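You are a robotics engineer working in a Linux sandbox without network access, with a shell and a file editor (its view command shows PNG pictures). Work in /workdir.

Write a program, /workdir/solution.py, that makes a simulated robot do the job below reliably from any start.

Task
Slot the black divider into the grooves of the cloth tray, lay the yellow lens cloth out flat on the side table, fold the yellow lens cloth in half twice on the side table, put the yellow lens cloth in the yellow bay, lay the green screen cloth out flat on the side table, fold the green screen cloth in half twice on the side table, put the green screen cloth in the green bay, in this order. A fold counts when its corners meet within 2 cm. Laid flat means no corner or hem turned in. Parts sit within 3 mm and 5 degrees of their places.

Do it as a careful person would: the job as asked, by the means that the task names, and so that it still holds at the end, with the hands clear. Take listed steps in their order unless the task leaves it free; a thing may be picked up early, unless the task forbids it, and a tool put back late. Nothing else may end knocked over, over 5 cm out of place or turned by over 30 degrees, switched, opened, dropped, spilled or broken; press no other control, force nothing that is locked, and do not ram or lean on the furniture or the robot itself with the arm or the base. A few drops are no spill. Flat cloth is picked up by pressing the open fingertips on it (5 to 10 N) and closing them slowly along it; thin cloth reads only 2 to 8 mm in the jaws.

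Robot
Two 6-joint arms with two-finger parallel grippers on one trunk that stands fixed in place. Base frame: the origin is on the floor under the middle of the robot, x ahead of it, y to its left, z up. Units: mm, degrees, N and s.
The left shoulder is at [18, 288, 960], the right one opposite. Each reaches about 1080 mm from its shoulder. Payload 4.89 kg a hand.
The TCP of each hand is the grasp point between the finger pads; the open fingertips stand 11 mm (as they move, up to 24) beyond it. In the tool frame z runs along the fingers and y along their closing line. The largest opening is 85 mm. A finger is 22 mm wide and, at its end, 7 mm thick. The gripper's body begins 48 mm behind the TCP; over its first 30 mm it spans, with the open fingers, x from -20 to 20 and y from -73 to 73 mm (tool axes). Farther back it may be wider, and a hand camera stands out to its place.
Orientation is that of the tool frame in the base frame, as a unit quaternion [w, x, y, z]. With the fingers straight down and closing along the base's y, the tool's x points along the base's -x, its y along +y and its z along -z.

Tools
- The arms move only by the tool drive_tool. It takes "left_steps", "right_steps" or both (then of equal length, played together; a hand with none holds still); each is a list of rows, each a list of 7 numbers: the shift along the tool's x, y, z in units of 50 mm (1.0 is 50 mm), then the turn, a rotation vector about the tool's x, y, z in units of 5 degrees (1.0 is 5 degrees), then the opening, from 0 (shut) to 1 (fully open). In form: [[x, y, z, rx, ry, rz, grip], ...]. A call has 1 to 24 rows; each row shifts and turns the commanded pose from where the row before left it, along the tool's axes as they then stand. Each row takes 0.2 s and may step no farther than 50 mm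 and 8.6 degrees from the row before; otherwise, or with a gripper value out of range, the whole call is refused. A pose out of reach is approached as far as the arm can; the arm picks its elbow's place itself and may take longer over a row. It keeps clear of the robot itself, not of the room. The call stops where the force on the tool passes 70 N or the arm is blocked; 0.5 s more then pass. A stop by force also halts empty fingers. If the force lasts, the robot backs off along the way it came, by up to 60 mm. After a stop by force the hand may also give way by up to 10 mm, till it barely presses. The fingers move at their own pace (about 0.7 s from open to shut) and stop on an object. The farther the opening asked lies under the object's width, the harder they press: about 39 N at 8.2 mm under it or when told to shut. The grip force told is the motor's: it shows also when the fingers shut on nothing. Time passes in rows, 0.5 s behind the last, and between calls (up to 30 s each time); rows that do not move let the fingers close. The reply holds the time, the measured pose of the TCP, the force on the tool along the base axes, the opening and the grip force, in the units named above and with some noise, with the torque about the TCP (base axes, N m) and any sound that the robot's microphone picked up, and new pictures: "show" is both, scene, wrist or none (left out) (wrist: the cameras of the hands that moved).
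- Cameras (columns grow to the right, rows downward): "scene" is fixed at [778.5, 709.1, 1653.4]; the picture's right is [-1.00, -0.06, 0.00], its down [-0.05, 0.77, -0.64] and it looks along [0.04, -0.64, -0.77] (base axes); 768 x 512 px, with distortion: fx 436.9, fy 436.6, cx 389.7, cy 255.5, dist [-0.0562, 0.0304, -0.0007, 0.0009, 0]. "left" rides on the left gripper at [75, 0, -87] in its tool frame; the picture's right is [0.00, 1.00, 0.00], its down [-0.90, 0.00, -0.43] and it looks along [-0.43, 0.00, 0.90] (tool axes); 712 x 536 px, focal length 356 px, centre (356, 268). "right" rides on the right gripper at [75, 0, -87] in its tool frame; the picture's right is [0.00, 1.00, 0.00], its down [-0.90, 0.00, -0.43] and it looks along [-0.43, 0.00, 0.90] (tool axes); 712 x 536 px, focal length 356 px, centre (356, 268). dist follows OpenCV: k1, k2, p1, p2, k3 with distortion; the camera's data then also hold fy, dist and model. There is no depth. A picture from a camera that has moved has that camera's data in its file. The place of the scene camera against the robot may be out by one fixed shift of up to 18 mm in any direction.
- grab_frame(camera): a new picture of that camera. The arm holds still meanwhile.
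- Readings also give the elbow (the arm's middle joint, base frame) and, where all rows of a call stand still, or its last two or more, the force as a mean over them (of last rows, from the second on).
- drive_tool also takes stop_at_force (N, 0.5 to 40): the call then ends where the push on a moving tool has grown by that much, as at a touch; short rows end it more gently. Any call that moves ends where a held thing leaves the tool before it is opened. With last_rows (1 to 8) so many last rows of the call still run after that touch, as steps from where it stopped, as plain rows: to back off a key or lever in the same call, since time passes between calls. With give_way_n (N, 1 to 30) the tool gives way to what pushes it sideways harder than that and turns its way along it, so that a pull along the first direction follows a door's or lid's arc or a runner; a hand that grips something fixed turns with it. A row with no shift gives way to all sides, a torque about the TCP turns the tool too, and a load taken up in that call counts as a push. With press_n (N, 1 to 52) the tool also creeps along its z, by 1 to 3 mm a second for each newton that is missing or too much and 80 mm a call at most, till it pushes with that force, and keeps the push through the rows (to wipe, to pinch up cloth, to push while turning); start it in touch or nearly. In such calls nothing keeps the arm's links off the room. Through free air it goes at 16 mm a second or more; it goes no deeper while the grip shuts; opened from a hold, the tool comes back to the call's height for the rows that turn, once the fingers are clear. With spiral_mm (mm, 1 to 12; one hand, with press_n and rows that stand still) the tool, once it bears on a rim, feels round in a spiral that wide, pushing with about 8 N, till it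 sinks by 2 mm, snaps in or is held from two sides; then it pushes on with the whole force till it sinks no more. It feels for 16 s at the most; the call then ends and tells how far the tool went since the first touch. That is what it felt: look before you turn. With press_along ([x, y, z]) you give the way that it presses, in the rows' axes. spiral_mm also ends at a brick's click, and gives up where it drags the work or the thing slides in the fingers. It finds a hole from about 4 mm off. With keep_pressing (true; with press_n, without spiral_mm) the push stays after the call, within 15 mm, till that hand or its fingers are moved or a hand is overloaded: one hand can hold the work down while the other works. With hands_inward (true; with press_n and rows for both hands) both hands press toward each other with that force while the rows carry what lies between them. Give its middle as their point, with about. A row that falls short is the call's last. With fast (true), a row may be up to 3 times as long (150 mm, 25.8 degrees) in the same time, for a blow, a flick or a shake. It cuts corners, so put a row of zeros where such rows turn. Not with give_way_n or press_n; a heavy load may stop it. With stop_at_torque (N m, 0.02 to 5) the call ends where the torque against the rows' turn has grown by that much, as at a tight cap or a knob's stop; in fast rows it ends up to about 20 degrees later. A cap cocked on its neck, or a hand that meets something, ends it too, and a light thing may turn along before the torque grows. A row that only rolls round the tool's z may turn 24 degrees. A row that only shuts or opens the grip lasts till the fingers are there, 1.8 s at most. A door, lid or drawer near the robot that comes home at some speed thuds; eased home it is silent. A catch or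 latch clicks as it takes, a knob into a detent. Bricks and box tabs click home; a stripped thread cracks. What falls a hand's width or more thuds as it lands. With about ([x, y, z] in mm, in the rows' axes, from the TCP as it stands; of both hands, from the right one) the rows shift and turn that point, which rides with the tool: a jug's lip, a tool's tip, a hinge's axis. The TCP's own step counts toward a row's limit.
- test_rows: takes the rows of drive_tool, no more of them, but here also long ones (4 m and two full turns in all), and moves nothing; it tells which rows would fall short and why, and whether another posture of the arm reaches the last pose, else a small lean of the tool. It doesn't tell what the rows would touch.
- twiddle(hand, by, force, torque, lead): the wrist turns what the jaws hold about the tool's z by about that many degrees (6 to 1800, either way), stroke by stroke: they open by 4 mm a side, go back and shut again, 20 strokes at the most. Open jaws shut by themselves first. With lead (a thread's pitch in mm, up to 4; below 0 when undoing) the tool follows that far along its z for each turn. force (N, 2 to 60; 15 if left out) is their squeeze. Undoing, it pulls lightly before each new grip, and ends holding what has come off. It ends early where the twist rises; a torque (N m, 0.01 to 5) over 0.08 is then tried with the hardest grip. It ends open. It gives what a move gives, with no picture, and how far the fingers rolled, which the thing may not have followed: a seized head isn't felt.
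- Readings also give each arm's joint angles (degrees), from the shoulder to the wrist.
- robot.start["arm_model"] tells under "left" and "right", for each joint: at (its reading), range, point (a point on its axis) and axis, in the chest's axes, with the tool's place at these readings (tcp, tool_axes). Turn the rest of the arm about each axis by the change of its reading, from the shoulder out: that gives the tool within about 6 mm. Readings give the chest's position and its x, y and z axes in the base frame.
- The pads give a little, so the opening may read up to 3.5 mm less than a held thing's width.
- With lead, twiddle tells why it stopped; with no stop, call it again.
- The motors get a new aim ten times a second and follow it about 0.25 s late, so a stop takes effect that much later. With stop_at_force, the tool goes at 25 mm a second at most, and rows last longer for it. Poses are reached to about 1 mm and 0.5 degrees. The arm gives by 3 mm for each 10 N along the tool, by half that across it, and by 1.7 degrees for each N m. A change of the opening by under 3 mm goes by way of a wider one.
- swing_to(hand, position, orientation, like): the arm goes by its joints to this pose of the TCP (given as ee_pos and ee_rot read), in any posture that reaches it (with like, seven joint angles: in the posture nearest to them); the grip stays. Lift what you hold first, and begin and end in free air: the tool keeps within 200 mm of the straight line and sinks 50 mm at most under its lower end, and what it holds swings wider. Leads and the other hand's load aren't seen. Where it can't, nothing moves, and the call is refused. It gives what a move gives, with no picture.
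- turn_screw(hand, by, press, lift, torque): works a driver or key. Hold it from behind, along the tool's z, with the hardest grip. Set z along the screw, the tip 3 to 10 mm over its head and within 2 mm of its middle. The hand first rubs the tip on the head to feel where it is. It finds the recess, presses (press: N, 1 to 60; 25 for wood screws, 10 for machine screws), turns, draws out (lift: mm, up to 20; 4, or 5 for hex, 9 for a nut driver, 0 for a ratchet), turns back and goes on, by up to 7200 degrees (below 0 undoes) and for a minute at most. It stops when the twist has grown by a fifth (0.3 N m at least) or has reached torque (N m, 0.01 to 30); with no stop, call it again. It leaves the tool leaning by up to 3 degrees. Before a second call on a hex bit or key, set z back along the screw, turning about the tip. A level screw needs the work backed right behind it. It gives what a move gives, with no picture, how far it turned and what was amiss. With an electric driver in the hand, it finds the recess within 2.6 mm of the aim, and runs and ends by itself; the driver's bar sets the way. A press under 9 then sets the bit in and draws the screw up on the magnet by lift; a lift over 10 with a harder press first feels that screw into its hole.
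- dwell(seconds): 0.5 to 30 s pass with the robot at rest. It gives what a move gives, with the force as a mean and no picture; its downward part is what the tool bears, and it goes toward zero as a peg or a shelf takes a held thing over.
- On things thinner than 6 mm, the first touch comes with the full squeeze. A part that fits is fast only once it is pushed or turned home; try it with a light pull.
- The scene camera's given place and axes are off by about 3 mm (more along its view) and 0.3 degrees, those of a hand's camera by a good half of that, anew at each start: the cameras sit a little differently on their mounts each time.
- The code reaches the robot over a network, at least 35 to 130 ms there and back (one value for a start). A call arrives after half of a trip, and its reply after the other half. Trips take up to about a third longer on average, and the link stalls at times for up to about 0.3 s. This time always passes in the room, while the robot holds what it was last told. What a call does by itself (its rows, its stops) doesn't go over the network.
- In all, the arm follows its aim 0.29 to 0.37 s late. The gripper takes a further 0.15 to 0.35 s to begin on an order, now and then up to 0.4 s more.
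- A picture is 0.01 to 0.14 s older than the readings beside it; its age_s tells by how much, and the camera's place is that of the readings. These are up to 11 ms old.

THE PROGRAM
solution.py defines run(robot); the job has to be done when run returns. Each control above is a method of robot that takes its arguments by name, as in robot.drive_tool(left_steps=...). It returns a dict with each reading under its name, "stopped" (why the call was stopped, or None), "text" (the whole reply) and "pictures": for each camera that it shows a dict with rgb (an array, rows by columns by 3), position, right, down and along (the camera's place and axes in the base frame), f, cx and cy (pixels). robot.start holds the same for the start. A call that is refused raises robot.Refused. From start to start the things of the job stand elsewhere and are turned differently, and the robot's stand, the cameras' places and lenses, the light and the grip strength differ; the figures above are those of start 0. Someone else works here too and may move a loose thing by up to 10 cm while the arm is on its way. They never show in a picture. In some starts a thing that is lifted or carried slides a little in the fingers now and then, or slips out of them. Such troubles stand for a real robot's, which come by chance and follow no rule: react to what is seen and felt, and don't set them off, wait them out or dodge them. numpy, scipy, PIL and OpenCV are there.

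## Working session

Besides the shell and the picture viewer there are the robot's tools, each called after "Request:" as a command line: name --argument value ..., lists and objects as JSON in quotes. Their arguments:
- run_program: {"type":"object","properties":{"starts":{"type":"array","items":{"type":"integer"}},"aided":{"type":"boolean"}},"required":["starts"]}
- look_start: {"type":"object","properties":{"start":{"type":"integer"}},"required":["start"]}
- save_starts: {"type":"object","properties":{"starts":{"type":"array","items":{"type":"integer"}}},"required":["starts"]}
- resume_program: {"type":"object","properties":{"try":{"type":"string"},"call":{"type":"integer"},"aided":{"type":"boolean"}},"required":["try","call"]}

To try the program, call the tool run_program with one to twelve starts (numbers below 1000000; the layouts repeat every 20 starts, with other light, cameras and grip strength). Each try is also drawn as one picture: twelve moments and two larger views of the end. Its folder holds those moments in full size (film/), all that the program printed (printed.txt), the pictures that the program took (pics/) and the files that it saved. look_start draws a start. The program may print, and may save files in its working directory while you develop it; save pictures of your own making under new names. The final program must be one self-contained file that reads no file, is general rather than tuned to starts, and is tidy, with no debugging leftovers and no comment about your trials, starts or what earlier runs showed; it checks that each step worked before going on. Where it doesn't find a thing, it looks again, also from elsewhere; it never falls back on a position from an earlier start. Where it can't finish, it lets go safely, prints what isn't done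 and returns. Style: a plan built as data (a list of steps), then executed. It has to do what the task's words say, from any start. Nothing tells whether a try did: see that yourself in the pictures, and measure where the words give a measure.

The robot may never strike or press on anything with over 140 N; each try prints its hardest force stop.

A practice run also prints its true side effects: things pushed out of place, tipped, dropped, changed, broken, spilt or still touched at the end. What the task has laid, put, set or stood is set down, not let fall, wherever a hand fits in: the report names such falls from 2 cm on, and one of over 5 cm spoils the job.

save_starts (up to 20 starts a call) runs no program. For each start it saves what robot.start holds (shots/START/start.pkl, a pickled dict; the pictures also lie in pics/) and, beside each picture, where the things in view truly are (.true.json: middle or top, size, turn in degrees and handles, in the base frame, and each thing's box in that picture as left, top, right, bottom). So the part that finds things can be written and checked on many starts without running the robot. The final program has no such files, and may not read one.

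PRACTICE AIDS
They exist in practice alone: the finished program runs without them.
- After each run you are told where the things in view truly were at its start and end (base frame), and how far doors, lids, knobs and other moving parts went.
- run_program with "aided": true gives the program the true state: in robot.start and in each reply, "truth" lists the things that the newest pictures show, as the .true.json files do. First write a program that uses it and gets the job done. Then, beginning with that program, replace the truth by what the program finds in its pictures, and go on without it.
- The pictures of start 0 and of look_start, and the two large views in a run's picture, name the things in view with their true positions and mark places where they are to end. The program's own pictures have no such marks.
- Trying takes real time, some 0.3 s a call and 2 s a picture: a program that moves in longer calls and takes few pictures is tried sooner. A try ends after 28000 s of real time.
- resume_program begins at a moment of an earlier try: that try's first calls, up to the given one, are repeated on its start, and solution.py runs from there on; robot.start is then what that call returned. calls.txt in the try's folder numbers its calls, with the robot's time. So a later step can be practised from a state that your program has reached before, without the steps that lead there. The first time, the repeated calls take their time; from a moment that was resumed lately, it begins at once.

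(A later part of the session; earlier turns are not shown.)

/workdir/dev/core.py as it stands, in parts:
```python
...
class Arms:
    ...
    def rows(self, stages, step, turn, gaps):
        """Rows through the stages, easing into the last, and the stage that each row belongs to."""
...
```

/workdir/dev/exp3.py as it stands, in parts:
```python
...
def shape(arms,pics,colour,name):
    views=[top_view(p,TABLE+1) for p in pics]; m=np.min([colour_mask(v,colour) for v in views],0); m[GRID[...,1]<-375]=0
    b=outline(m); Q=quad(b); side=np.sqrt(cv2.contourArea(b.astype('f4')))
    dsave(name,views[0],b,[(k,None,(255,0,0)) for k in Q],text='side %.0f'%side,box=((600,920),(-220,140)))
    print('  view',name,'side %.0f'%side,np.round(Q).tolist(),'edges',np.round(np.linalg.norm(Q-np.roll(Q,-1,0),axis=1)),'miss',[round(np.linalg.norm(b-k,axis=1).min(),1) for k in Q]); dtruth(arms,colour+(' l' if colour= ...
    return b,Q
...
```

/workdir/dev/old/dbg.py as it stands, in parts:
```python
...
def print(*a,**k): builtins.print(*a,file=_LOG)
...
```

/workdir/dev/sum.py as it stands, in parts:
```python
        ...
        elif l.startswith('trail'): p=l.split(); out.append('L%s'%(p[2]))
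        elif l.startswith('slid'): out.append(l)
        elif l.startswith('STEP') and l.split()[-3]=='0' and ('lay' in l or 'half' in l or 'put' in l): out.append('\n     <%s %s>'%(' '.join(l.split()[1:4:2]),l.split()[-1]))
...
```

```bash
cd /workdir; sed -i "s/        elif l.startswith('slid'): out.append(l)/        elif l.startswith('VARY'): out.append(l[5:])\n        elif l.startswith('taut'): out.append('w'+l.split()[-1])/; s/l\[:34\]/l[:26]/" dev/sum.py; python dev/sum.py 018
```

```text
720 !the divider is not !the divider could  !the divider could  !the divider could  !the divider could  END 34 clk 608 real 881
721 
     <lay yellow 90> |01 126 T1 !the grip was lost |02 150 T1 L203 w199 L267 D0 w310 L296 N0.1 w218 R2 |06 238[10 9 2 11] iron [0, 1, 3] |07 239[10 2 2 7] iron [0, 3] |08 239[1 1 2 7] 
     <fold yellow 250> F0 |09 HALF(125 250 117 245) 
     <fold yellow 273> fold_a(9.9) G2 |10 QUARTER(119 120 134 176) |11 HALF(123 123 134 174) |12 131 T1 L207 w216 L240 N1.0 w172 R1 |15 233[3 44 3 4] iron [1] |16 233[2 51 3 4] relay R0 |17 240[10 3 22 4] iron [0, 2] |18 241[4 4 5 4] F0 |19 HALF(122 250 118 238) fold_a(7.6) G2 |20 QUARTER(118 120 121 124) 
     <put yellow 469> SB g2 stow(3.8) |25 QUARTER(154 53 155 38) |26 HALF(144 59 143 45) |27 91 !no edge of the clo |28 107 T1 L241 w248 L237 N0.4 w213 R0 |31 237[2 1 6 12] iron [3] |32 237[3 0 6 4] F1 |33 HALF(121 250 121 243) fold_a(4.1) G2 |34 QUARTER(118 105 119 118) |35 HALF(121 107 122 120) |36 115 T0 !the cloth hangs bu |38 125 T1 L205 w203 L209 w200 L225 N2.1 w225 R1 |42 173 relay R1 |43 185 relay R0 |44 190 relay R1 |45 239[6 7 12 3] iron [1, 2] |46 238[5 1 5 4] F1 |47 HALF(121 247 119 245) fold_a(6.4) G0 |48 QUARTER(118 124 121 116) SC g0 stow(9.0) 
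     <lay green 1007> |52 137 T0 L231 w231 L234 N0.1 w180 R2 |55 220 relay R2 |56 202 T0 L291 D2 w308 L304 N0.0 open_u(0.0) L304 N1.0 w213 R1 |60 238[12 1 1 5] END 28 clk 1226 real 3793
722 
     <lay yellow 102> |01 125 T0 L295 D0 w322 L316 N7.0 w210 R2 |04 162 T1 L282 D0 w301 L305 N0.0 w214 R2 |07 237[7 8 1 6] iron [0, 1] |08 237[6 0 1 6] 
     <fold yellow 277> F1 |09 HALF(124 243 122 237) 
     <fold yellow 300> fold_a(6.5) G0 |10 QUARTER(121 111 120 152) |11 HALF(122 111 121 154) |12 124 T1 !the cloth hangs bu |14 129 T1 L254 w276 L276 D0 w227 L255 open_u(0.1) L257 open_u(0.0) L253 w303 L306 N6.2 w182 R2 |21 233[7 16 13 4] iron [0, 1, 2] |22 237[6 0 4 4] iron [0] |23 238[2 1 4 4] relay R2 |24 236[7 16 1 4] iron [0, 1] |25 237[7 5 4 5] iron [0] |26 237[6 4 4 5] relay R1 |27 241[5 4 10 6] iron [2, 3] |28 240[5 4 11 2] iron [2] |29 241[5 4 2 2] F1 |30 HALF(121 246 119 240) fold_a(2.7) !only one layer is  |31 QUARTER(121 241 118 238) |32 HALF(123 243 117 240) fold_a(4.0) G2 |33 QUARTER(125 23 214 149) |34 HALF(125 50 246 157) |35 86 T1 !the cloth hangs bu |37 158 !no edge of the clo |38 110 !no edge of the clo |39 110 T0 L209 w195 L219 w228 L232 N2.4 open_u(0.7) L235 N3.3 w220 R1 |44 170 T0 L160 w151 L199 N0.2 w189 R2 |47 174 END 32 clk 1002 real 3880
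723 
     <lay yellow 90> |01 123 T1 L317 D0 w326 L324 N2.2 w214 R1 |04 175 T1 L296 N0.2 w192 R2 |06 241[4 3 9 4] iron [2] |07 241[4 4 3 6] 
     <fold yellow 230> F0 |08 HALF(116 241 122 241) 
     <fold yellow 253> fold_a(6.2) G0 |09 QUARTER(121 122 126 122) 
     <put yellow 272> SE g0 stow(6.6) 
     <lay green 315> |13 132 T0 L194 w185 L184 w185 L217 w217 L227 N3.7 w226 R0 |18 146 T0 L171 w163 L263 w270 L263 N0.0 w198 R2 |22 233[12 8 1 2] iron [0, 1] |23 233[13 6 0 2] iron [0, 1] |24 234[12 6 0 2] relay lay_ou(0.6,2.9) !the pinch missed t |25 229[22 7 2 8] relay R1 |26 239[2 20 2 3] iron [1] |27 208 T1 L264 w255 L258 N7.7 w161 R1 |30 184 T0 L281 D0 w301 L312 D0 w320 L312 N6.6 w182 R0 |34 154 T0 L297 D2 w302 L311 N1.3 w168 R1 |37 236[2 11 3 3] iron [1] |38 236[2 3 3 3] relay R0 |39 235[7 0 8 7] iron [0, 2, 3] |40 236[6 1 7 3] iron [2] |41 236[6 2 5 4] relay R1 |42 238[3 8 2 1] iron [1] |43 239[3 2 2 1] 
     <fold green 978> F1 |44 HALF(118 244 118 237) 
     <fold green 1001> fold_a(4.8) G2 |45 QUARTER(118 97 124 118) |46 HALF(118 96 121 117) |47 111 T0 L235 w223 L225 N3.6 w198 R1 |50 144 END 28 clk 1120 real 3725
724 
     <lay yellow 95> |01 124 pick_u(0.0) !the pinch missed t |02 126 T1 L314 D0 w327 L328 N1.5 w221 R0 |05 242[2 0 2 4] 
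     <fold yellow 202> F2 |06 HALF(121 248 122 240) 
     <fold yellow 225> fold_a(7.2) G0 |07 QUARTER(124 121 120 125) 
     <put yellow 245> SA g2 stow(4.8) |12 QUARTER(161 88 213 121) |13 HALF(156 25 159 129) |14 112 T0 !the cloth hangs bu |16 122 T1 L221 w208 L257 w282 L286 D0 w304 L209 N2.0 w211 R2 |21 188 T0 L284 D0 w305 L221 N0.0 w210 R2 |24 220 relay R0 |25 240[4 6 6 10] iron [1, 3] |26 242[5 2 6 4] F2 |27 HALF(137 249 124 241) fold_a(3.5) !only one layer is  |28 QUARTER(134 226 124 230) |29 HALF(136 232 125 233) |30 169 T0 L247 w233 L291 N0.0 w174 R1 |33 203 relay R1 |34 214 relay R1 |35 213 T0 L311 D0 w326 L221 N5.7 w213 R2 |38 166 T1 L226 w212 L218 w193 L310 D0 w326 L221 N7.7 w215 R0 |43 166 T1 L216 w214 L255 w284 L272 N0.2 w196 R0 |47 236[6 5 9 0] iron [2] |48 236[6 4 6 0] iron [0] |49 236[2 4 5 0] relay R0 |50 240[5 3 7 2] !the divider's stan !the divider's stan !the divider's stan !the divider's stan !the divider's stan !the divider's stan !the divider's stan END 32 clk 1294 real 3850
725 !the grip was lost 
     <lay yellow 111> |01 124 T0 L211 w206 L207 N0.3 w187 R1 |04 153 T0 L258 w263 L263 N1.5 w168 R0 |07 234[4 29 1 14] iron [1, 3] |08 237[4 8 0 5] iron [1] |09 237[4 4 0 5] 
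     <fold yellow 288> F2 |10 HALF(124 240 112 241) 
     <fold yellow 311> fold_a(10.7) G2 |11 QUARTER(119 120 119 120) 
     <put yellow 329> SB g2 stow(4.0) 
     <lay green 386> |16 132 T0 L218 w213 L223 w219 L262 w264 L311 D0 w304 L290 D0 w258 L269 D0 w242 !no two neighbourin |23 170 T1 L265 w263 L300 N3.3 w221 R1 |26 229[3 5 6 2] relay R2 |27 218 T0 L295 D0 w295 L301 N0.0 w211 R1 |30 234[3 0 4 4] relay R1 |31 234[4 7 2 6] iron [1] |32 234[4 0 4 6] relay R0 |33 236[2 3 2 3] relay R1 |34 234[7 8 1 4] iron [0, 1] |35 235[7 3 0 4] iron [0] |36 235[2 2 1 4] relay R0 |37 236[5 5 1 3] relay lay_ou(0.0,2.3) !the pinch missed t |38 232[18 6 2 12] iron [0, 1, 3] |39 233[19 1 1 6] iron [0] |40 199 T0 L309 D0 w323 L309 N7.5 w184 R0 |43 212 relay R0 |44 229[13 1 8 4] relay R2 |45 229[7 22 1 12] relay R2 |46 230[8 3 38 5] relay R0 |47 232[4 10 4 17] relay R1 |48 234[4 1 8 8] iron [2, 3] |49 234[4 1 7 3] iron [2] |50 234[4 1 3 4] T1 L293 D2 w311 L314 N1.9 w165 R2 |53 231[5 16 2 9] END 28 clk 1272 real 3814
726 
     <lay yellow 92> |01 126 T1 L278 N0.2 w206 R0 |03 243[3 2 7 4] 
     <fold yellow 144> F1 |04 HALF(125 250 119 241) 
     <fold yellow 168> fold_a(8.9) G2 |05 QUARTER(121 110 125 142) |06 HALF(123 111 127 143) |07 123 T1 L207 w197 L228 w290 L297 D0 w320 L195 N0.0 w191 R2 |12 218 T1 L322 D0 w326 L231 N4.2 w221 R0 |15 237[8 9 10 13] iron [0, 1, 2, 3] |16 236[8 2 9 6] iron [0, 2, 3] |17 236[4 2 10 5] relay R2 |18 241[2 2 14 4] iron [2] |19 242[2 3 2 4] F1 |20 HALF(122 249 120 242) fold_a(8.0) G0 |21 QUARTER(128 124 121 123) 
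     <put yellow 522> SC g0 stow(6.9) 
     <lay green 560> |25 132 T1 L241 w256 L246 N5.2 w179 R2 |28 226[8 10 5 15] relay R1 |29 239[8 10 5 6] iron [0, 1] |30 241[8 2 6 5] iron [0] |31 241[3 2 6 5] 
     <fold green 694> F2 |32 HALF(118 246 121 242) 
     <fold green 716> fold_a(5.2) G0 |33 QUARTER(117 121 122 124) 
     <put green 736> SE g1 stow(10.8) 
     <lay green 775> |none |37 105 T0 !the cloth hangs bu |39 115 T1 !the cloth hangs bu |41 110 T1 L183 w180 L224 w229 L237 w225 L233 w212 L230 N2.8 w210 R2 |47 135 T0 L209 w192 L210 N0.9 w208 R1 |50 198 END 24 clk 1129 real 3791
727 
     <lay yellow 90> |01 125 T0 L198 w194 L219 w211 L213 N0.3 w181 R2 |05 180 T0 L292 D2 w313 L220 N0.0 w224 R2 |08 239[5 8 5 6] iron [1, 3] |09 240[5 1 5 2] 
     <fold yellow 286> F1 |10 HALF(127 250 119 240) 
     <fold yellow 309> fold_a(4.3) G0 |11 QUARTER(116 132 123 133) 
     <put yellow 329> SE g1 stow(8.0) 
     <lay green 366> |15 134 T0 L226 w232 L238 N3.7 w196 R0 |18 241[5 11 1 9] iron [1, 3] |19 242[5 2 1 3] 
     <fold green 461> F1 |20 HALF(122 250 124 244) 
     <fold green 485> fold_a(6.9) G0 |21 QUARTER(120 115 118 121) 
     <put green 506> SA g0 stow(6.3) |26 QUARTER(111 110 125 170) |27 HALF(112 113 126 172) |28 118 T0 !the cloth hangs bu |30 128 T1 L215 w235 L299 N3.6 w189 R1 |33 217 relay R1 |34 234[6 28 4 5] iron [0, 1] |35 230[6 6 9 8] relay R2 |36 238[5 2 11 6] iron [2] |37 238[5 1 3 7] iron [3] |38 238[6 2 3 2] relay R0 |39 241[3 8 1 4] iron [1] |40 241[4 2 1 4] F2 |41 HALF(122 241 120 247) fold_a(6.4) G0 |42 QUARTER(117 120 124 121) SB g0 stow(6.0) !the tray is not wh |none |none |46 54 !no edge of the clo |47 159 room |48 160 T1 !the grip was lost |49 162 room !the grip was lost |50 162 room !the grip was lost |51 163 room !the grip was lost |52 163 room !the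 grip was lost |53 162 room !the grip was lost |54 163 room !the grip was lost |55 163 room !the grip was lost |56 163 room !the grip was lost |57 163 room !the grip was lost |58 163 room !the grip was lost |59 163 room !the grip was lost |60 163 room !the grip was lost |61 163 room !the grip was lost |62 163 room !the grip was lost |63 163 room !the grip was lost |64 163 room !the grip was lost |65 162 room !the grip was lost |66 163 room !the grip was lost |67 163 END 28 clk 1456 real 3695
728 
     <lay yellow 93> |01 125 T0 L302 D0 w324 L331 N0.3 w213 R2 |04 240[2 6 20 3] iron [1, 2] |05 242[2 1 4 4] 
     <fold yellow 184> F2 |06 HALF(120 250 123 244) 
     <fold yellow 206> fold_a(4.0) G0 |07 QUARTER(118 124 123 125) 
     <put yellow 225> SA g2 stow(2.9) |12 QUARTER(157 96 124 121) |13 HALF(127 96 127 128) |14 109 T0 !the cloth hangs bu |16 121 T0 L223 w228 L237 N0.0 w203 R1 |19 239[2 4 9 6] iron [2, 3] |20 239[3 4 11 2] iron [2] |21 239[3 5 5 2] F2 |22 HALF(130 246 112 244) fold_a(3.3) !only one layer is  |23 QUARTER(119 231 112 237) |24 HALF(118 234 113 244) fold_a(3.1) !only one layer is  |25 QUARTER(121 235 110 225) |26 HALF(119 242 110 233) fold_a(3.3) !only one layer is  |27 QUARTER(117 230 105 230) |28 HALF(116 240 104 235) |29 157 T1 L227 w236 L275 N0.9 w179 R1 |32 223 relay R1 |33 240[5 3 1 4] F2 |34 HALF(128 252 122 246) fold_a(2.8) !only one layer is  |35 QUARTER(125 231 120 241) |36 HALF(128 238 122 244) fold_a(3.9) !only one layer is  |37 QUARTER(124 231 120 238) |38 HALF(127 236 122 242) fold_a(3.0) !only one layer is  |39 QUARTER(125 234 119 234) |40 HALF(128 239 121 239) fold_a(3.3) !only one layer is  |41 QUARTER(124 227 120 239) |42 HALF(128 231 121 243) fold_a(2.9) !only one layer is  |43 QUARTER(126 223 118 239) |44 HALF(129 228 120 242) |45 167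 T0 L223 w218 L263 w297 L297 N0.8 w171 R0 |49 204 T1 L274 D2 w264 L266 N7.7 w166 R2 |52 130 T0 L233 w227 L220 w227 L226 w216 L221 w233 L246 w243 L244 N2.8 w185 R2 |59 238[3 7 19 2] iron [1, 2] |60 240[2 4 6 2] F1 |61 HALF(119 253 123 240) fold_a(2.3) !only one layer is  |62 QUARTER(117 239 122 219) |63 HALF(119 247 125 226) |64 164 END 32 clk 1144 real 3700
729 
     <lay yellow 108> |01 123 pick_u(0.0) !the pinch missed t |02 126 T0 L221 w254 L250 N0.1 w179 R2 |05 215 relay R1 |06 223 relay R0 |07 219 T0 L266 w299 L301 N0.1 w193 R1 |10 221 relay R1 |11 239[4 12 6 4] iron [1, 2] |12 236[3 0 7 4] iron [2] |13 237[4 0 3 4] 
     <fold yellow 372> F2 |14 HALF(130 245 114 243) 
     <fold yellow 394> fold_a(3.9) !only one layer is  |15 QUARTER(125 235 120 246) |16 HALF(128 237 121 244) fold_a(3.2) !only one layer is  |17 QUARTER(126 233 119 250) |18 HALF(128 235 120 247) fold_a(4.1) G0 |19 QUARTER(117 115 128 133) 
     <put yellow 447> SB g0 stow(6.6) |24 QUARTER(114 124 110 134) SC g1 stow(9.7) 
     <lay green 532> |28 133 T0 L205 w194 L233 N0.0 w243 R0 |31 183 relay R1 |32 237[5 1 12 3] iron [2] |33 238[5 0 6 3] 
     <fold green 649> F0 |34 HALF(118 247 123 246) 
     <fold green 672> fold_a(3.2) !only one layer is  |35 QUARTER(121 230 120 248) |36 HALF(123 231 123 254) fold_a(3.6) !only one layer is  |37 QUARTER(122 223 121 249) |38 HALF(124 224 123 257) |39 165 T0 L212 w217 L233 w216 L222 N1.1 w199 R0 |43 169 relay R2 |44 171 T0 L214 w201 L229 w222 L234 N0.5 w220 R1 |48 126 T0 L291 D0 w332 L323 N2.0 w203 R2 |51 156 T0 L300 D0 w291 L296 N3.8 w175 R2 |54 158 T1 L205 w226 L251 w240 L256 w246 L254 w249 L258 w243 L253 N3.1 w154 R2 |61 208 END 28 clk 1268 real 4285
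730 
     <lay yellow 158> |01 125 pick_u(0.0) !the pinch missed t |02 126 T0 L310 D0 w328 L325 N2.3 w215 R1 |05 220 relay R0 |06 241[5 18 4 4] iron [1] |07 242[5 4 5 5] relay R2 |08 241[5 4 12 4] iron [2] |09 242[5 3 6 3] 
     <fold yellow 334> F1 |10 HALF(122 248 121 243) 
     <fold yellow 358> fold_a(6.3) G0 |11 QUARTER(119 121 121 125) 
     <put yellow 378> SC g1 stow(14.8) 
     <lay green 416> |15 127 T0 L212 w221 L267 N0.0 w217 R1 |18 238[4 6 3 5] 
     <fold green 500> F2 |19 HALF(119 249 116 239) 
     <fold green 523> fold_a(2.2) !only one layer is  |20 QUARTER(131 242 119 235) |21 HALF(135 249 120 242) fold_a(2.8) !only one layer is  |22 QUARTER(132 238 118 232) |23 HALF(136 247 119 238) fold_a(2.4) !only one layer is  |24 QUARTER(132 243 118 234) |25 HALF(136 250 119 240) fold_a(2.4) !only one layer is  |26 QUARTER(133 242 116 229) |27 HALF(137 250 117 235) fold_a(2.9) !only one layer is  |28 QUARTER(133 241 117 231) |29 HALF(136 248 118 237) fold_a(2.1) !only one layer is  |30 QUARTER(137 240 111 230) |31 HALF(140 249 112 237) |32 170 relay R2 |33 174 T0 L222 w214 L278 D0 w267 L266 N0.3 w188 R2 |37 238[4 20 7 9] iron [1, 2, 3] |38 239[4 8 7 5] iron [1, 2] |39 239[4 7 5 5] relay R0 |40 241[4 3 14 5] iron [2] |41 232[4 2 14 3] T0 L279 D2 w301 L282 N0.0 w213 R2 |44 238[18 0 11 3] iron [0, 2] |45 238[13 1 6 3] iron [0] |46 238[10 1 6 4] relay R1 |47 241[4 12 4 5] iron [1] |48 241[4 7 4 4] F0 |49 HALF(117 247 125 246) fold_a(7.7) G0 |50 QUARTER(123 122 120 121) 
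     <put green 1028> SE g1 stow(10.4) |54 QUARTER(140 67 116 87) |55 HALF(130 68 123 88) |56 96 T0 !the cloth hangs bu |58 126 T1 !the cloth hangs bu |60 127 T1 !the cloth hangs bu |62 129 T1 !the cloth hangs bu |64 124 T0 !the cloth hangs bu |66 125 T1 !the cloth hangs bu |68 128 T0 !the cloth hangs bu |70 129 END 28 clk 1305 real 3710
731 
     <lay yellow 89> |01 126 pick_u(0.0) !the pinch missed t |02 128 T1 L317 D0 w308 L312 N3.0 w205 R1 |05 231[2 1 4 8] T1 L271 N0.0 w215 R2 |07 242[3 3 17 2] iron [2] |08 243[3 3 4 2] 
     <fold yellow 250> F2 |09 HALF(108 246 129 244) 
     <fold yellow 273> fold_a(3.1) !only one layer is  |10 QUARTER(106 239 128 241) |11 HALF(109 243 130 246) fold_a(5.4) G0 |12 QUARTER(118 125 128 126) 
     <put yellow 311> SE g1 stow(12.2) 
     <lay green 351> |16 135 T1 L234 w229 L228 w229 L231 N0.0 w210 R0 |20 193 relay R0 |21 231[1 70 1 5] relay R0 |22 241[3 7 12 4] iron [1, 2] |23 242[3 1 4 4] 
     <fold green 524> F0 |24 HALF(119 248 122 237) 
     <fold green 547> fold_a(4.8) G2 |25 QUARTER(123 116 122 121) 
     <put green 567> SA g2 stow(7.9) |30 QUARTER(162 71 142 143) !a place is out of  |31 118 T1 !the cloth hangs bu |33 121 T0 !the cloth hangs bu |35 119 T1 L217 w229 L229 w226 L230 N3.3 w204 R0 |39 142 T1 L273 N2.0 w197 R2 |41 240[3 4 4 6] F2 |42 HALF(119 249 122 242) fold_a(6.7) G2 |43 QUARTER(123 122 118 121) SB g2 stow(2.6) !the tray is not wh |none |none |47 84 T0 L226 w208 L223 N1.0 w232 R2 |50 173 T0 L198 w195 L266 w272 L277 N0.0 w234 R1 !the grip was lost |54 240[2 12 1 6] END 28 clk 1154 real 3686
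```

```bash
cd /workdir; cat > dev/stows.py <<'E'
import sys,glob,re,os,cv2,numpy as np
items=[]
for d in sorted(glob.glob('runs/%s_*'%sys.argv[1])):
    tags=[];L=open(d+'/log.txt').read().split('\n')
    for i,l in enumerate(L):
        if l.startswith('VARY S'):
            g=next((x for x in L[i:i+25] if x.startswith('PINCH stow')),'')
            tags.append(l[5:]+' '+(L[i+1][5:] if L[i+1].startswith('VARY') else '')+' '+g[17:])
    hangs=sorted(glob.glob(d+'/d*_hang*.jpg'),key=lambda f:int(re.search(r'/d(\d+)',f).group(1)))
    for t,h in zip(tags,hangs):
        k=int(re.search(r'/d(\d+)',h).group(1))
        fs=[h]+[(glob.glob(d+'/d%02d_%s*.jpg'%(k+j,n)) or [None])[0] for j,n in((1,'down'),(2,'bay'))]
        items.append((t,d[-3:],fs))
items.sort()
pat=sys.argv[2]; rows=[]
for t,s,fs in items:
    if not re.search(pat,t): continue
    ims=[cv2.resize(cv2.imread(f)[90:,60:652],None,fx=.45,fy=.45,interpolation=cv2.INTER_AREA) if f else np.zeros((201,266,3),np.uint8) for f in fs]
    im=np.hstack(ims); cv2.putText(im,s+' '+t,(4,16),0,.5,(0,0,0),3);cv2.putText(im,s+' '+t,(4,16),0,.5,(255,255,255),1); rows.append(im)
if len(rows)%2: rows.append(rows[0]*0)
cv2.imwrite(sys.argv[3],np.vstack([np.hstack(rows[i:i+2]) for i in range(0,len(rows),2)]))
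E
python dev/stows.py 018 "S[AB]" dev/g.png; python dev/stows.py 018 "S[CE]" dev/g2.png
```

```text
(no output)
```

View /workdir/dev/g.png

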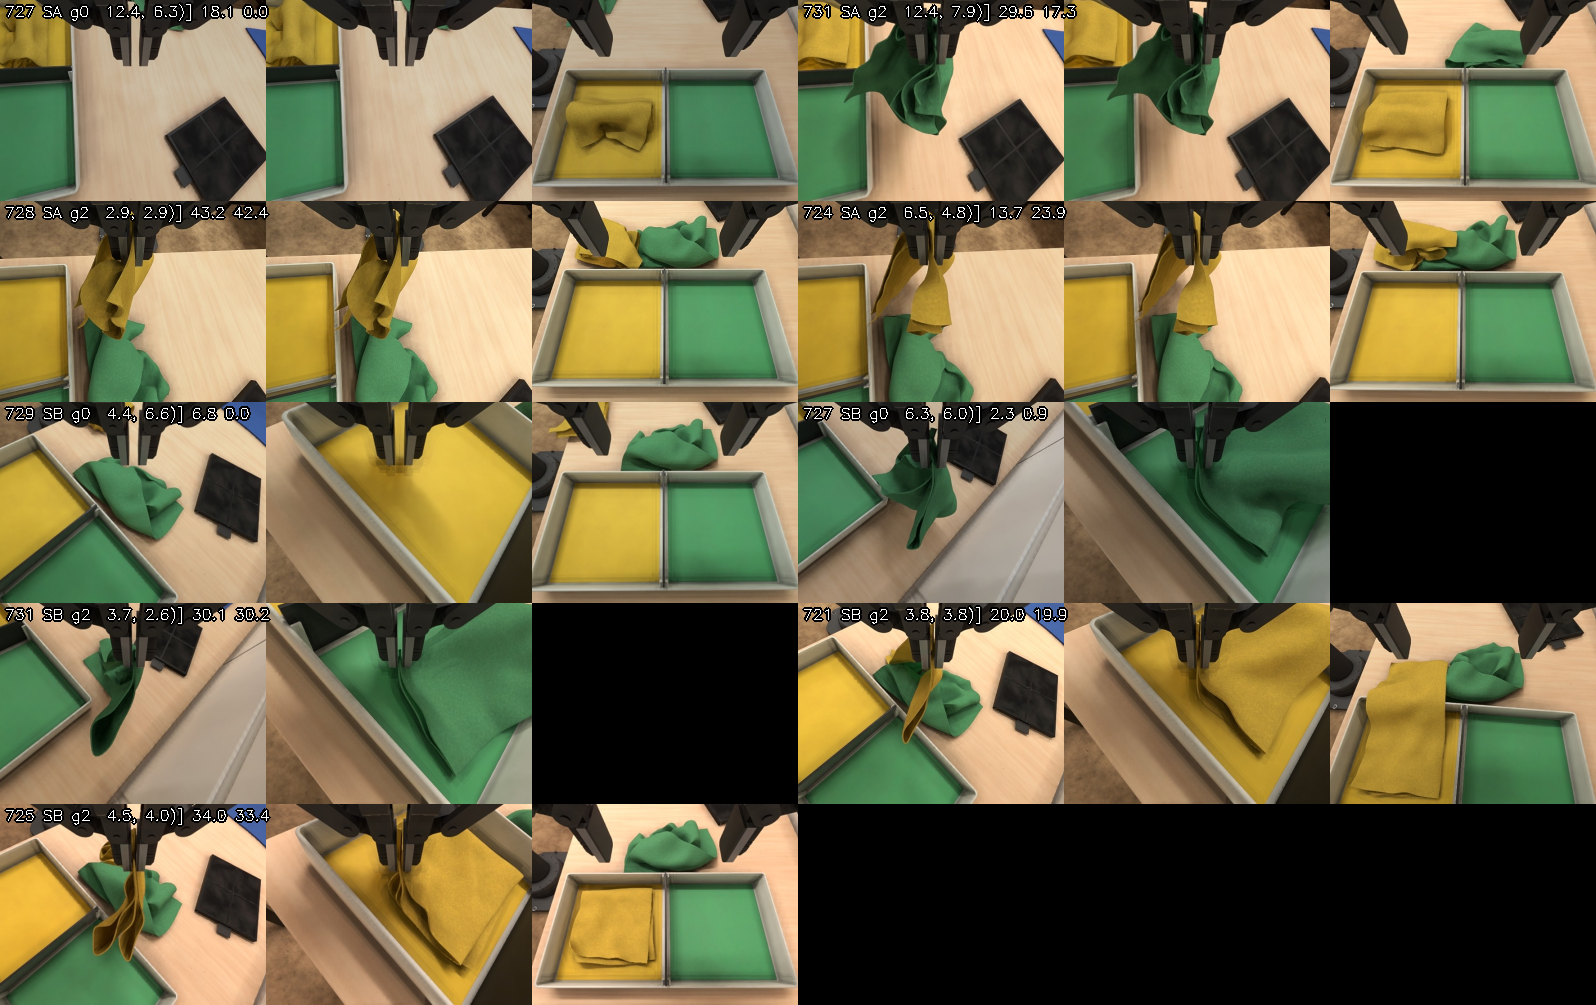

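View /workdir/dev/g2.png

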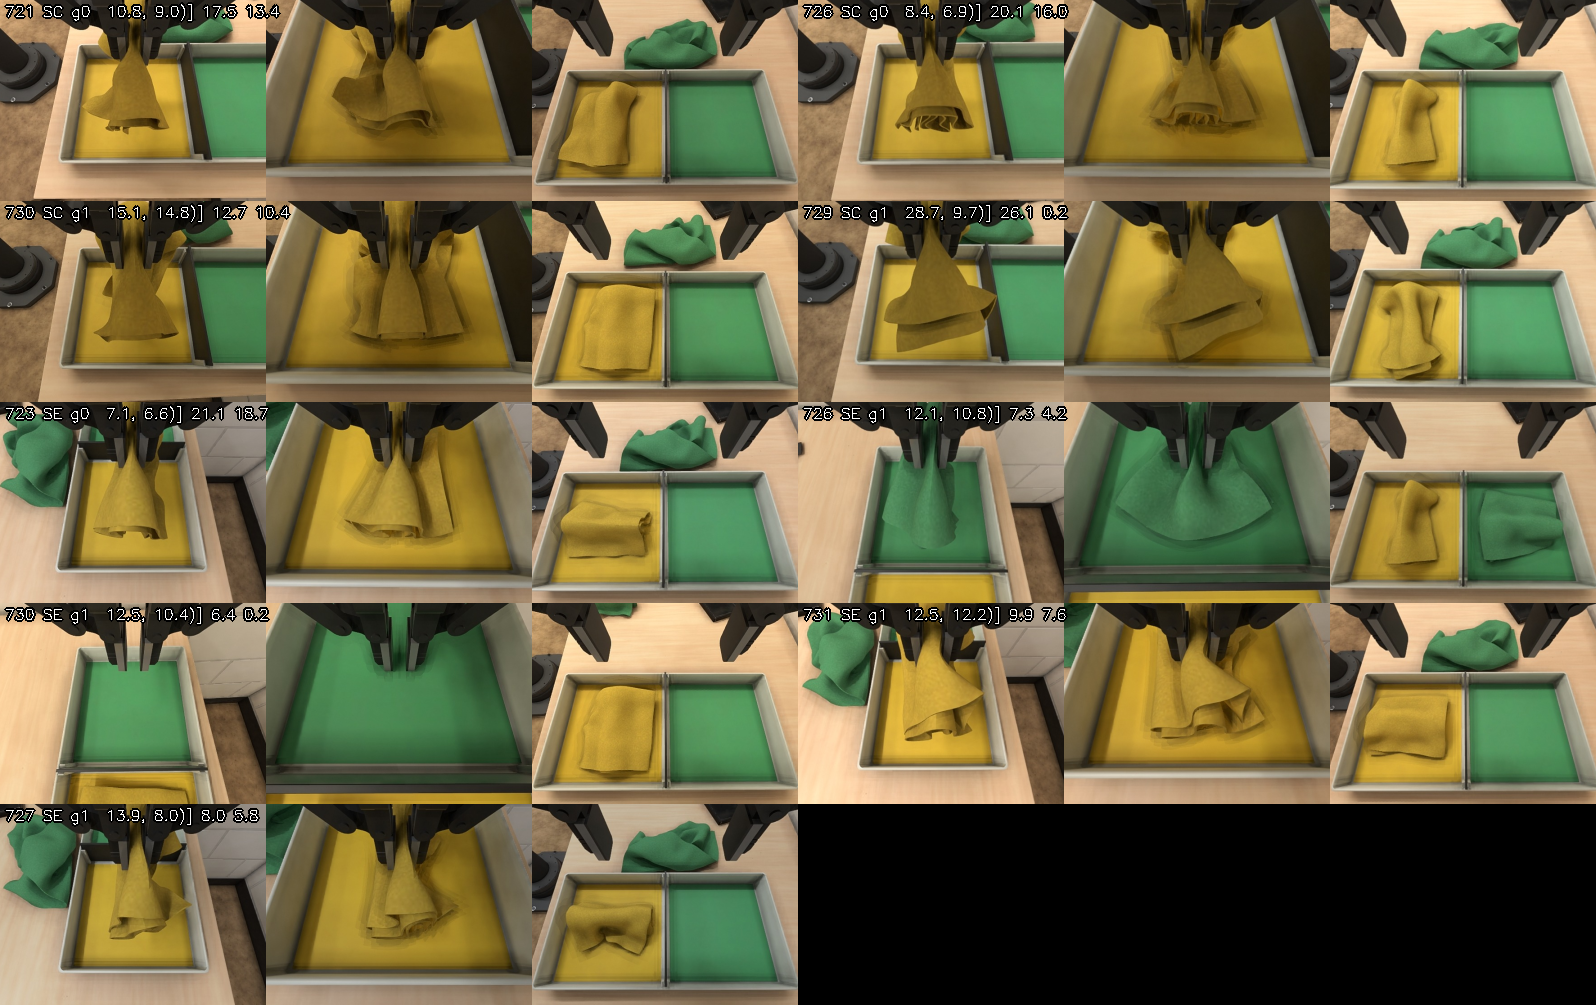

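```bash
cd /workdir; cat > dev/halves.py <<'E'
import sys,glob,re,cv2,numpy as np
# halves.py batch tagletter kind out
items=[]
for d in sorted(glob.glob('runs/%s_*'%sys.argv[1])):
    tag=None;L=open(d+'/log.txt').read().split('\n')
    for i,l in enumerate(L):
        if l.startswith('VARY '+sys.argv[2]): tag=l[5:]
        p=l.split()
        if tag and p[:1]==['view'] and p[2]==sys.argv[3]:
            g=next((re.findall(r', ([\d.]+)\)',x)[0] for x in (L[i:i+22] if p[2]=='half' else L[i:i-12:-1]) if x.startswith('PINCH fold_across')),'')
            items.append((tag,d[-3:],g,glob.glob(d+'/%s_%s*'%(p[1],p[2]))[0])); tag=None
items.sort(); ims=[]
for t,s,g,f in items:
    im=cv2.imread(f); im=im[:,10:320] if sys.argv[3]=='half' else im[:,110:330]
    cv2.putText(im,'%s %s %s g%s'%(t,s,f.split('/')[-1][:3],g),(4,14),0,.45,(0,0,0),1); ims.append(im)
n=1600//ims[0].shape[1]; ims+=[ims[0]*0]*(-len(ims)%n)
cv2.imwrite(sys.argv[4],np.vstack([np.hstack(ims[i:i+n]) for i in range(0,len(ims),n)]))
E
python dev/halves.py 018 F half dev/g.png; python dev/halves.py 018 G quarter dev/g2.png; grep -A12 "VARY SB" runs/018_start731/log.txt | cut -c1-220 | tail -6;  grep -A22 "VARY SB" runs/018_start731/log.txt | cut -c1-260 | tail -10; grep -A16 "VARY SA" runs/018_start731/log.txt | cut -c1-300 | tail -6
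```

```text
  view d44 peek side 117 sides [109, 124, 116, 125] miss [6.9, 3.2, 2.1, 6.6] stray 5.1 crease 1.7 7.2 mid [639.0, -120.0] flaws [0.0, np.float64(2.4), np.float64(3.7), 4.4]
#333 t2891 clk 895.3 R[22] [587, -167, 760] e1 F[-0.2, 0.8, -0.7] g72.3
#334 t2944 clk 908.6 R[6] [586, -167, 760] e1 F[-3.9, -0.8, 4.0] g3.7
#335 t2961 clk 911.8 R[12] [656, -158, 936] e2 F[0.2, 0.4, -0.4] g2.6
PINCH stow [('r', 3.7, 2.6)] 30.1 30.2
#336 t2979 clk 915.7 R[16] [1002, -357, 938] e2 F[0.0, 0.0, 0.5] g2.6
#337 t3001 clk 921.2 R[23] [869, -487, 780] e3 F[2.0, 3.2, 5.0] g3.5
#338 t3013 clk 923.5 R[1] [870, -486, 781] e4 F[0.2, -1.1, 0.7] g20.0
#339 t3019 clk 926.5 R[11] [850, -506, 871] e3 F[-0.5, -0.2, -0.2] g20.0
#340 t3023 clk 928.8 R[8] [820, -429, 927] e3 F[-0.3, 0.6, -0.3] g84.6
#341 t3025 clk 930.0 R[2] [819, -429, 928] e1 F[0.3, -0.1, 0.6] g84.6
#342 t3029 clk 931.9 R[5] [819, -430, 1050] e2 F[-0.1, -0.7, 0.1] g84.6
#343 t3032 clk 933.7 R[5] [816, -430, 928] e3 F[-0.5, 0.6, 0.0] g84.6
SETBACK the tray is not where it was
#344 t3036 clk 937.2 R[13] [708, -119, 927] e4 F[-0.2, 1.6, -0.8] g84.6
  view none quarter
PINCH stow [('r', 12.4, 7.9)] 29.6 17.3
#224 t1715 clk 596.4 R[14] [879, -311, 940] e36 F[0.1, 0.4, -0.5] g6.9 || right hand out of reach, approached as far as the arm can: row 12 (row 12: joint 6 at its end (1 is at the shoulder); short by 28.0 mm and 8.0 degrees)
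#225 t1723 clk 597.5 R[21] [880, -312, 938] e236 F[0.4, -0.3, -0.1] g6.9 || right hand out of reach, approached as far as the arm can: row 1 (row 1: joint 6 at its end (1 is at the shoulder); short by 8.0 mm and 1.0 degrees)
#226 t1732 clk 598.9 R[1] [880, -312, 938] e236 F[-0.2, 0.5, 0.3] g19.5
#227 t1735 clk 600.0 R[29] [882, -320, 930] e197 F[0.5, 0.4, -0.2] g19.5 || right hand out of reach, approached as far as the arm can: row 2 (row 2: joint 6 at its end (1 is at the shoulder); short by 13.0 mm and 1.0 degrees)
#228 t1737 clk 601.8 R[29] [881, -325, 979] e213 F[0.1, -0.2, -0.5] g20.0
```

View /workdir/dev/g.png

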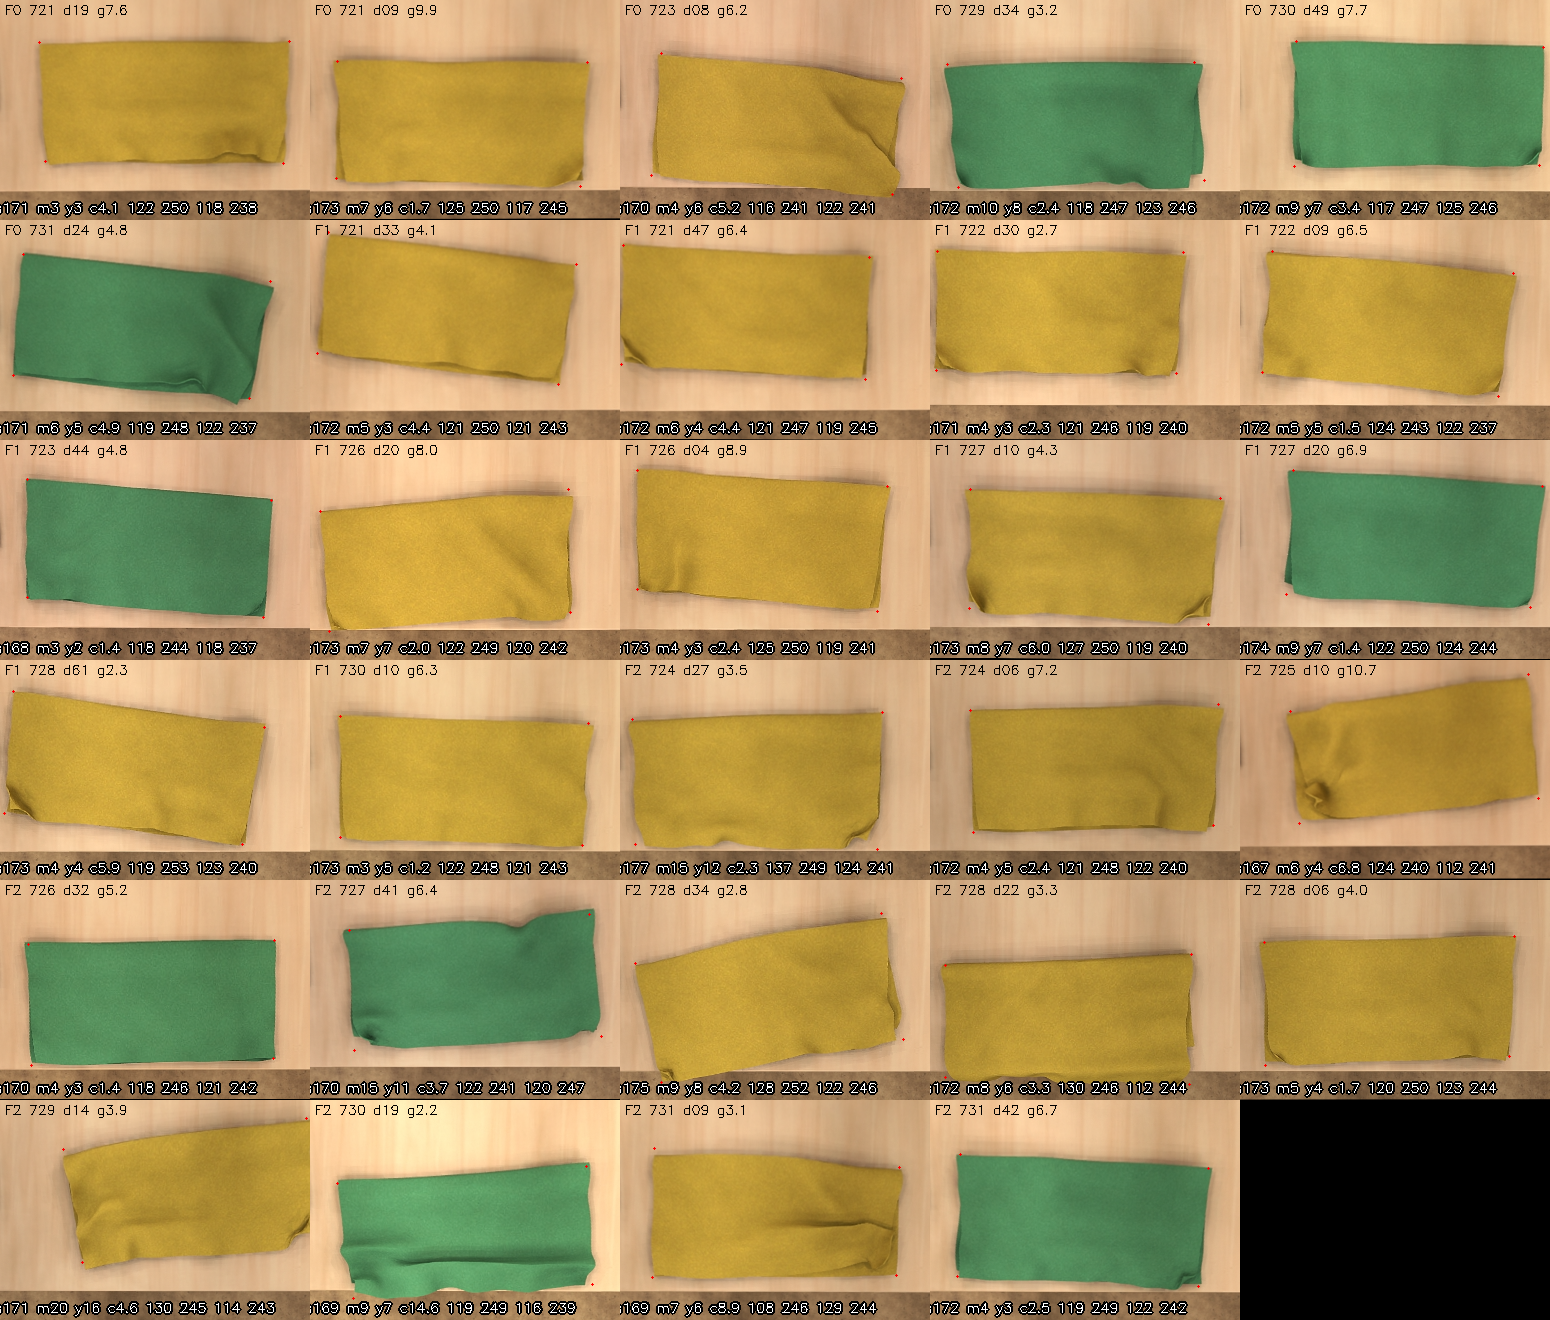

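View /workdir/dev/g2.png

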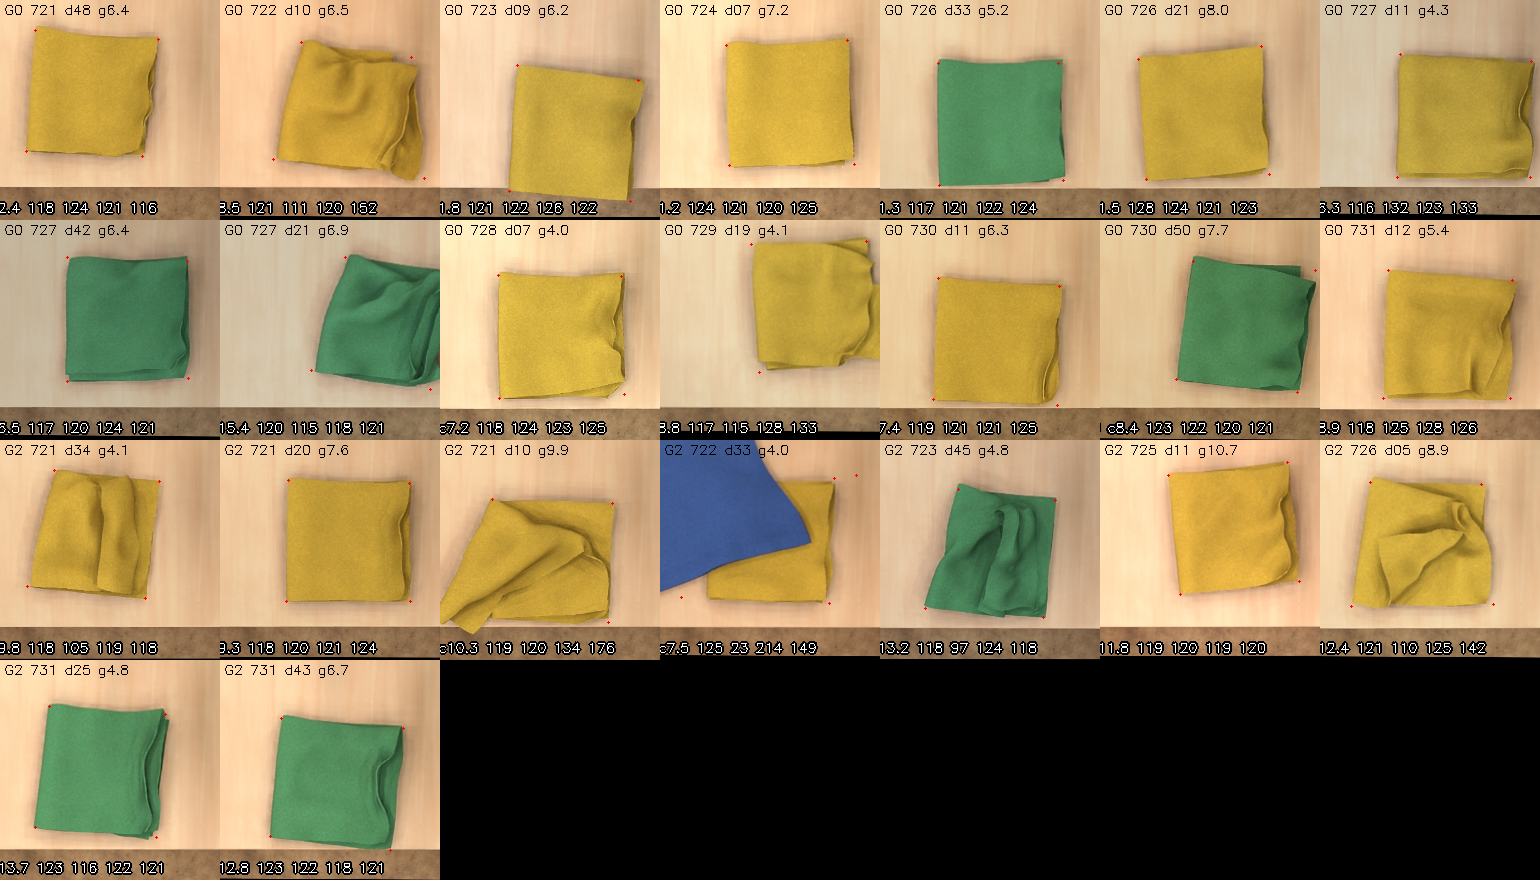

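```bash
cd /workdir; ls runs/018_start727/pics | tail -5; ls runs/018_start727/pics | wc -l; grep -n -A22 "VARY SB" runs/018_start727/log.txt | cut -c1-170; grep -n "wrist" runs/018_start727/calls.txt | sed -n 1,3p | cut -c1-200; python - <<'E'
import glob,re
for s in (721,725,727,729,731):
    L=open('runs/018_start%d/log.txt'%s).read().split('\n')
    i=next(i for i,l in enumerate(L) if l.startswith('VARY SB'))
    for l in L[i:i+13]:
        if 'view' in l or 'R[6]' in l or 'R[22]' in l or 'R[21]' in l: print(s,l[:130])
E
```

```text
575_left.png
575_right.json
575_right.png
583_left.json
583_left.png
396
488:VARY SB
489-VARY g0
490-#317 t2591 clk 833.3 R[14] [786, -126, 765] e3 F[0.3, 0.3, -0.2] g56.3
491-#318 t2593 clk 834.4 R[2] [786, -126, 763] e4 F[0.3, -0.3, -0.4] g56.3
492-#319 t2604 clk 837.0 R[10] [708, -126, 760] e4 F[1.6, 0.1, 2.8] g56.8
493-#320 t2608 clk 838.5 R[4] [714, -126, 798] e2 F[0.1, -1.3, 0.1] g56.7
494-#321 t2612 clk 840.6 R[7] [656, -128, 994] e0 F[-0.9, 0.2, 0.2] g85.3
495-  view d43 peek side 118 sides [108, 125, 120, 122] miss [6.2, 2.9, 5.0, 5.1] stray 4.0 crease 1.2 2.3 mid [639.0, -128.0] flaws [np.float64(0.1), 1.8, np.float64(2.8
496-#322 t2617 clk 845.9 R[22] [590, -178, 760] e1 F[-0.6, 0.9, 0.2] g72.5
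497-#323 t2646 clk 854.4 R[6] [589, -178, 760] e1 F[-1.0, -0.1, 0.3] g6.3
498-#324 t2664 clk 857.5 R[12] [658, -168, 936] e2 F[-0.2, -0.1, 0.2] g6.0
499-PINCH stow [('r', 6.3, 6.0)] 2.3 0.9
500-#325 t2679 clk 861.3 R[16] [1004, -356, 938] e2 F[-0.4, 0.5, 0.4] g6.0
501-#326 t2704 clk 866.7 R[23] [870, -489, 780] e3 F[-0.3, 0.0, 0.6] g5.4
502-#327 t2711 clk 868.0 R[1] [870, -490, 780] e3 F[-0.3, -0.4, 0.6] g19.8
503-#328 t2716 clk 870.7 R[10] [854, -505, 872] e2 F[0.0, 0.6, 1.1] g19.8
504-#329 t2720 clk 873.0 R[8] [821, -431, 929] e1 F[0.8, 0.4, -0.3] g85.2
505-#330 t2723 clk 874.2 R[2] [821, -431, 929] e1 F[0.4, -0.2, -0.6] g85.2
506-#331 t2726 clk 876.0 R[5] [819, -430, 1048] e2 F[-0.6, -0.6, 0.9] g85.2
507-  tray [ 831.4 -423.7] -3.68 [335.6 197.6 360.9 240.8]
508-#332 t2729 clk 877.8 R[5] [834, -398, 929] e1 F[-0.9, -0.1, -0.2] g85.2
509-SETBACK the tray is not where it was
510-#333 t2734 clk 881.1 R[13] [711, -118, 924] e1 F[0.2, -0.1, 0.0] g85.2
721   view d21 peek side 122 sides [122, 125, 115, 127] miss [9.3, 1.4, 1.3, 5.2] stray 6.5 crease 3.0 8.7 mid [638.0, -132.0] flaws [
721 #184 t1195 clk 488.7 R[22] [588, -181, 760] e2 F[0.4, -0.4, -0.4] g72.1
721 #185 t1211 clk 493.4 R[6] [588, -181, 761] e2 F[0.7, 0.2, 3.4] g3.8
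725   view d12 peek side 120 sides [121, 122, 117, 123] miss [7.9, 4.1, 1.1, 5.5] stray 4.7 crease 2.9 11.2 mid [642.0, -135.0] flaws 
725 #138 t917 clk 349.5 R[22] [591, -189, 760] e1 F[-0.1, 0.4, -0.6] g72.4
725 #139 t952 clk 363.2 R[6] [590, -189, 762] e3 F[-0.4, 1.2, 4.5] g4.5
727   view d43 peek side 118 sides [108, 125, 120, 122] miss [6.2, 2.9, 5.0, 5.1] stray 4.0 crease 1.2 2.3 mid [639.0, -128.0] flaws [
727 #322 t2617 clk 845.9 R[22] [590, -178, 760] e1 F[-0.6, 0.9, 0.2] g72.5
727 #323 t2646 clk 854.4 R[6] [589, -178, 760] e1 F[-1.0, -0.1, 0.3] g6.3
729   view d20 peek side 124 sides [123, 118, 124, 133] miss [5.8, 1.1, 4.3, 5.3] stray 4.7 crease 2.8 7.2 mid [638.0, -158.0] flaws [
729 #185 t1252 clk 466.9 R[22] [584, -216, 756] e4 F[0.0, -1.4, 0.0] g72.5
729 #186 t1259 clk 469.8 R[6] [584, -215, 757] e3 F[0.0, 0.9, 3.3] g4.4
731   view d44 peek side 117 sides [109, 124, 116, 125] miss [6.9, 3.2, 2.1, 6.6] stray 5.1 crease 1.7 7.2 mid [639.0, -120.0] flaws [
731 #333 t2891 clk 895.3 R[22] [587, -167, 760] e1 F[-0.2, 0.8, -0.7] g72.3
731 #334 t2944 clk 908.6 R[6] [586, -167, 760] e1 F[-3.9, -0.8, 4.0] g3.7
```

```bash
cd /workdir; r=runs/018_start; ls ${r}727/pics | grep -i "^3[45]" | grep png | tr '\n' ' '; echo; ls ${r}731/pics | grep "^3[56]" | grep png | tr '\n' ' '; grep -n "" ${r}727/calls.txt | sed -n 345,362p | cut -c1-120
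```

```text
347_left.png 347_right.png 352_left.png 352_right.png 358_left.png 358_right.png 
353_left.png 364_left.png 364_right.png 369_left.png 369_right.png 345:345 906.2 s drive_tool
346:346 911.7 s drive_tool
347:347 913.6 s drive_tool
348:348 915.9 s drive_tool
349:349 917.0 s drive_tool
350:350 918.2 s drive_tool
351:351 919.2 s drive_tool
352:352 922.5 s drive_tool
353:353 923.7 s drive_tool
354:354 925.6 s drive_tool
355:355 928.0 s drive_tool
356:356 930.4 s drive_tool
357:357 933.3 s drive_tool
358:358 937.6 s drive_tool
359:359 946.5 s drive_tool
360:360 952.0 s drive_tool
361:361 952.9 s drive_tool
362:362 955.5 s drive_tool
```

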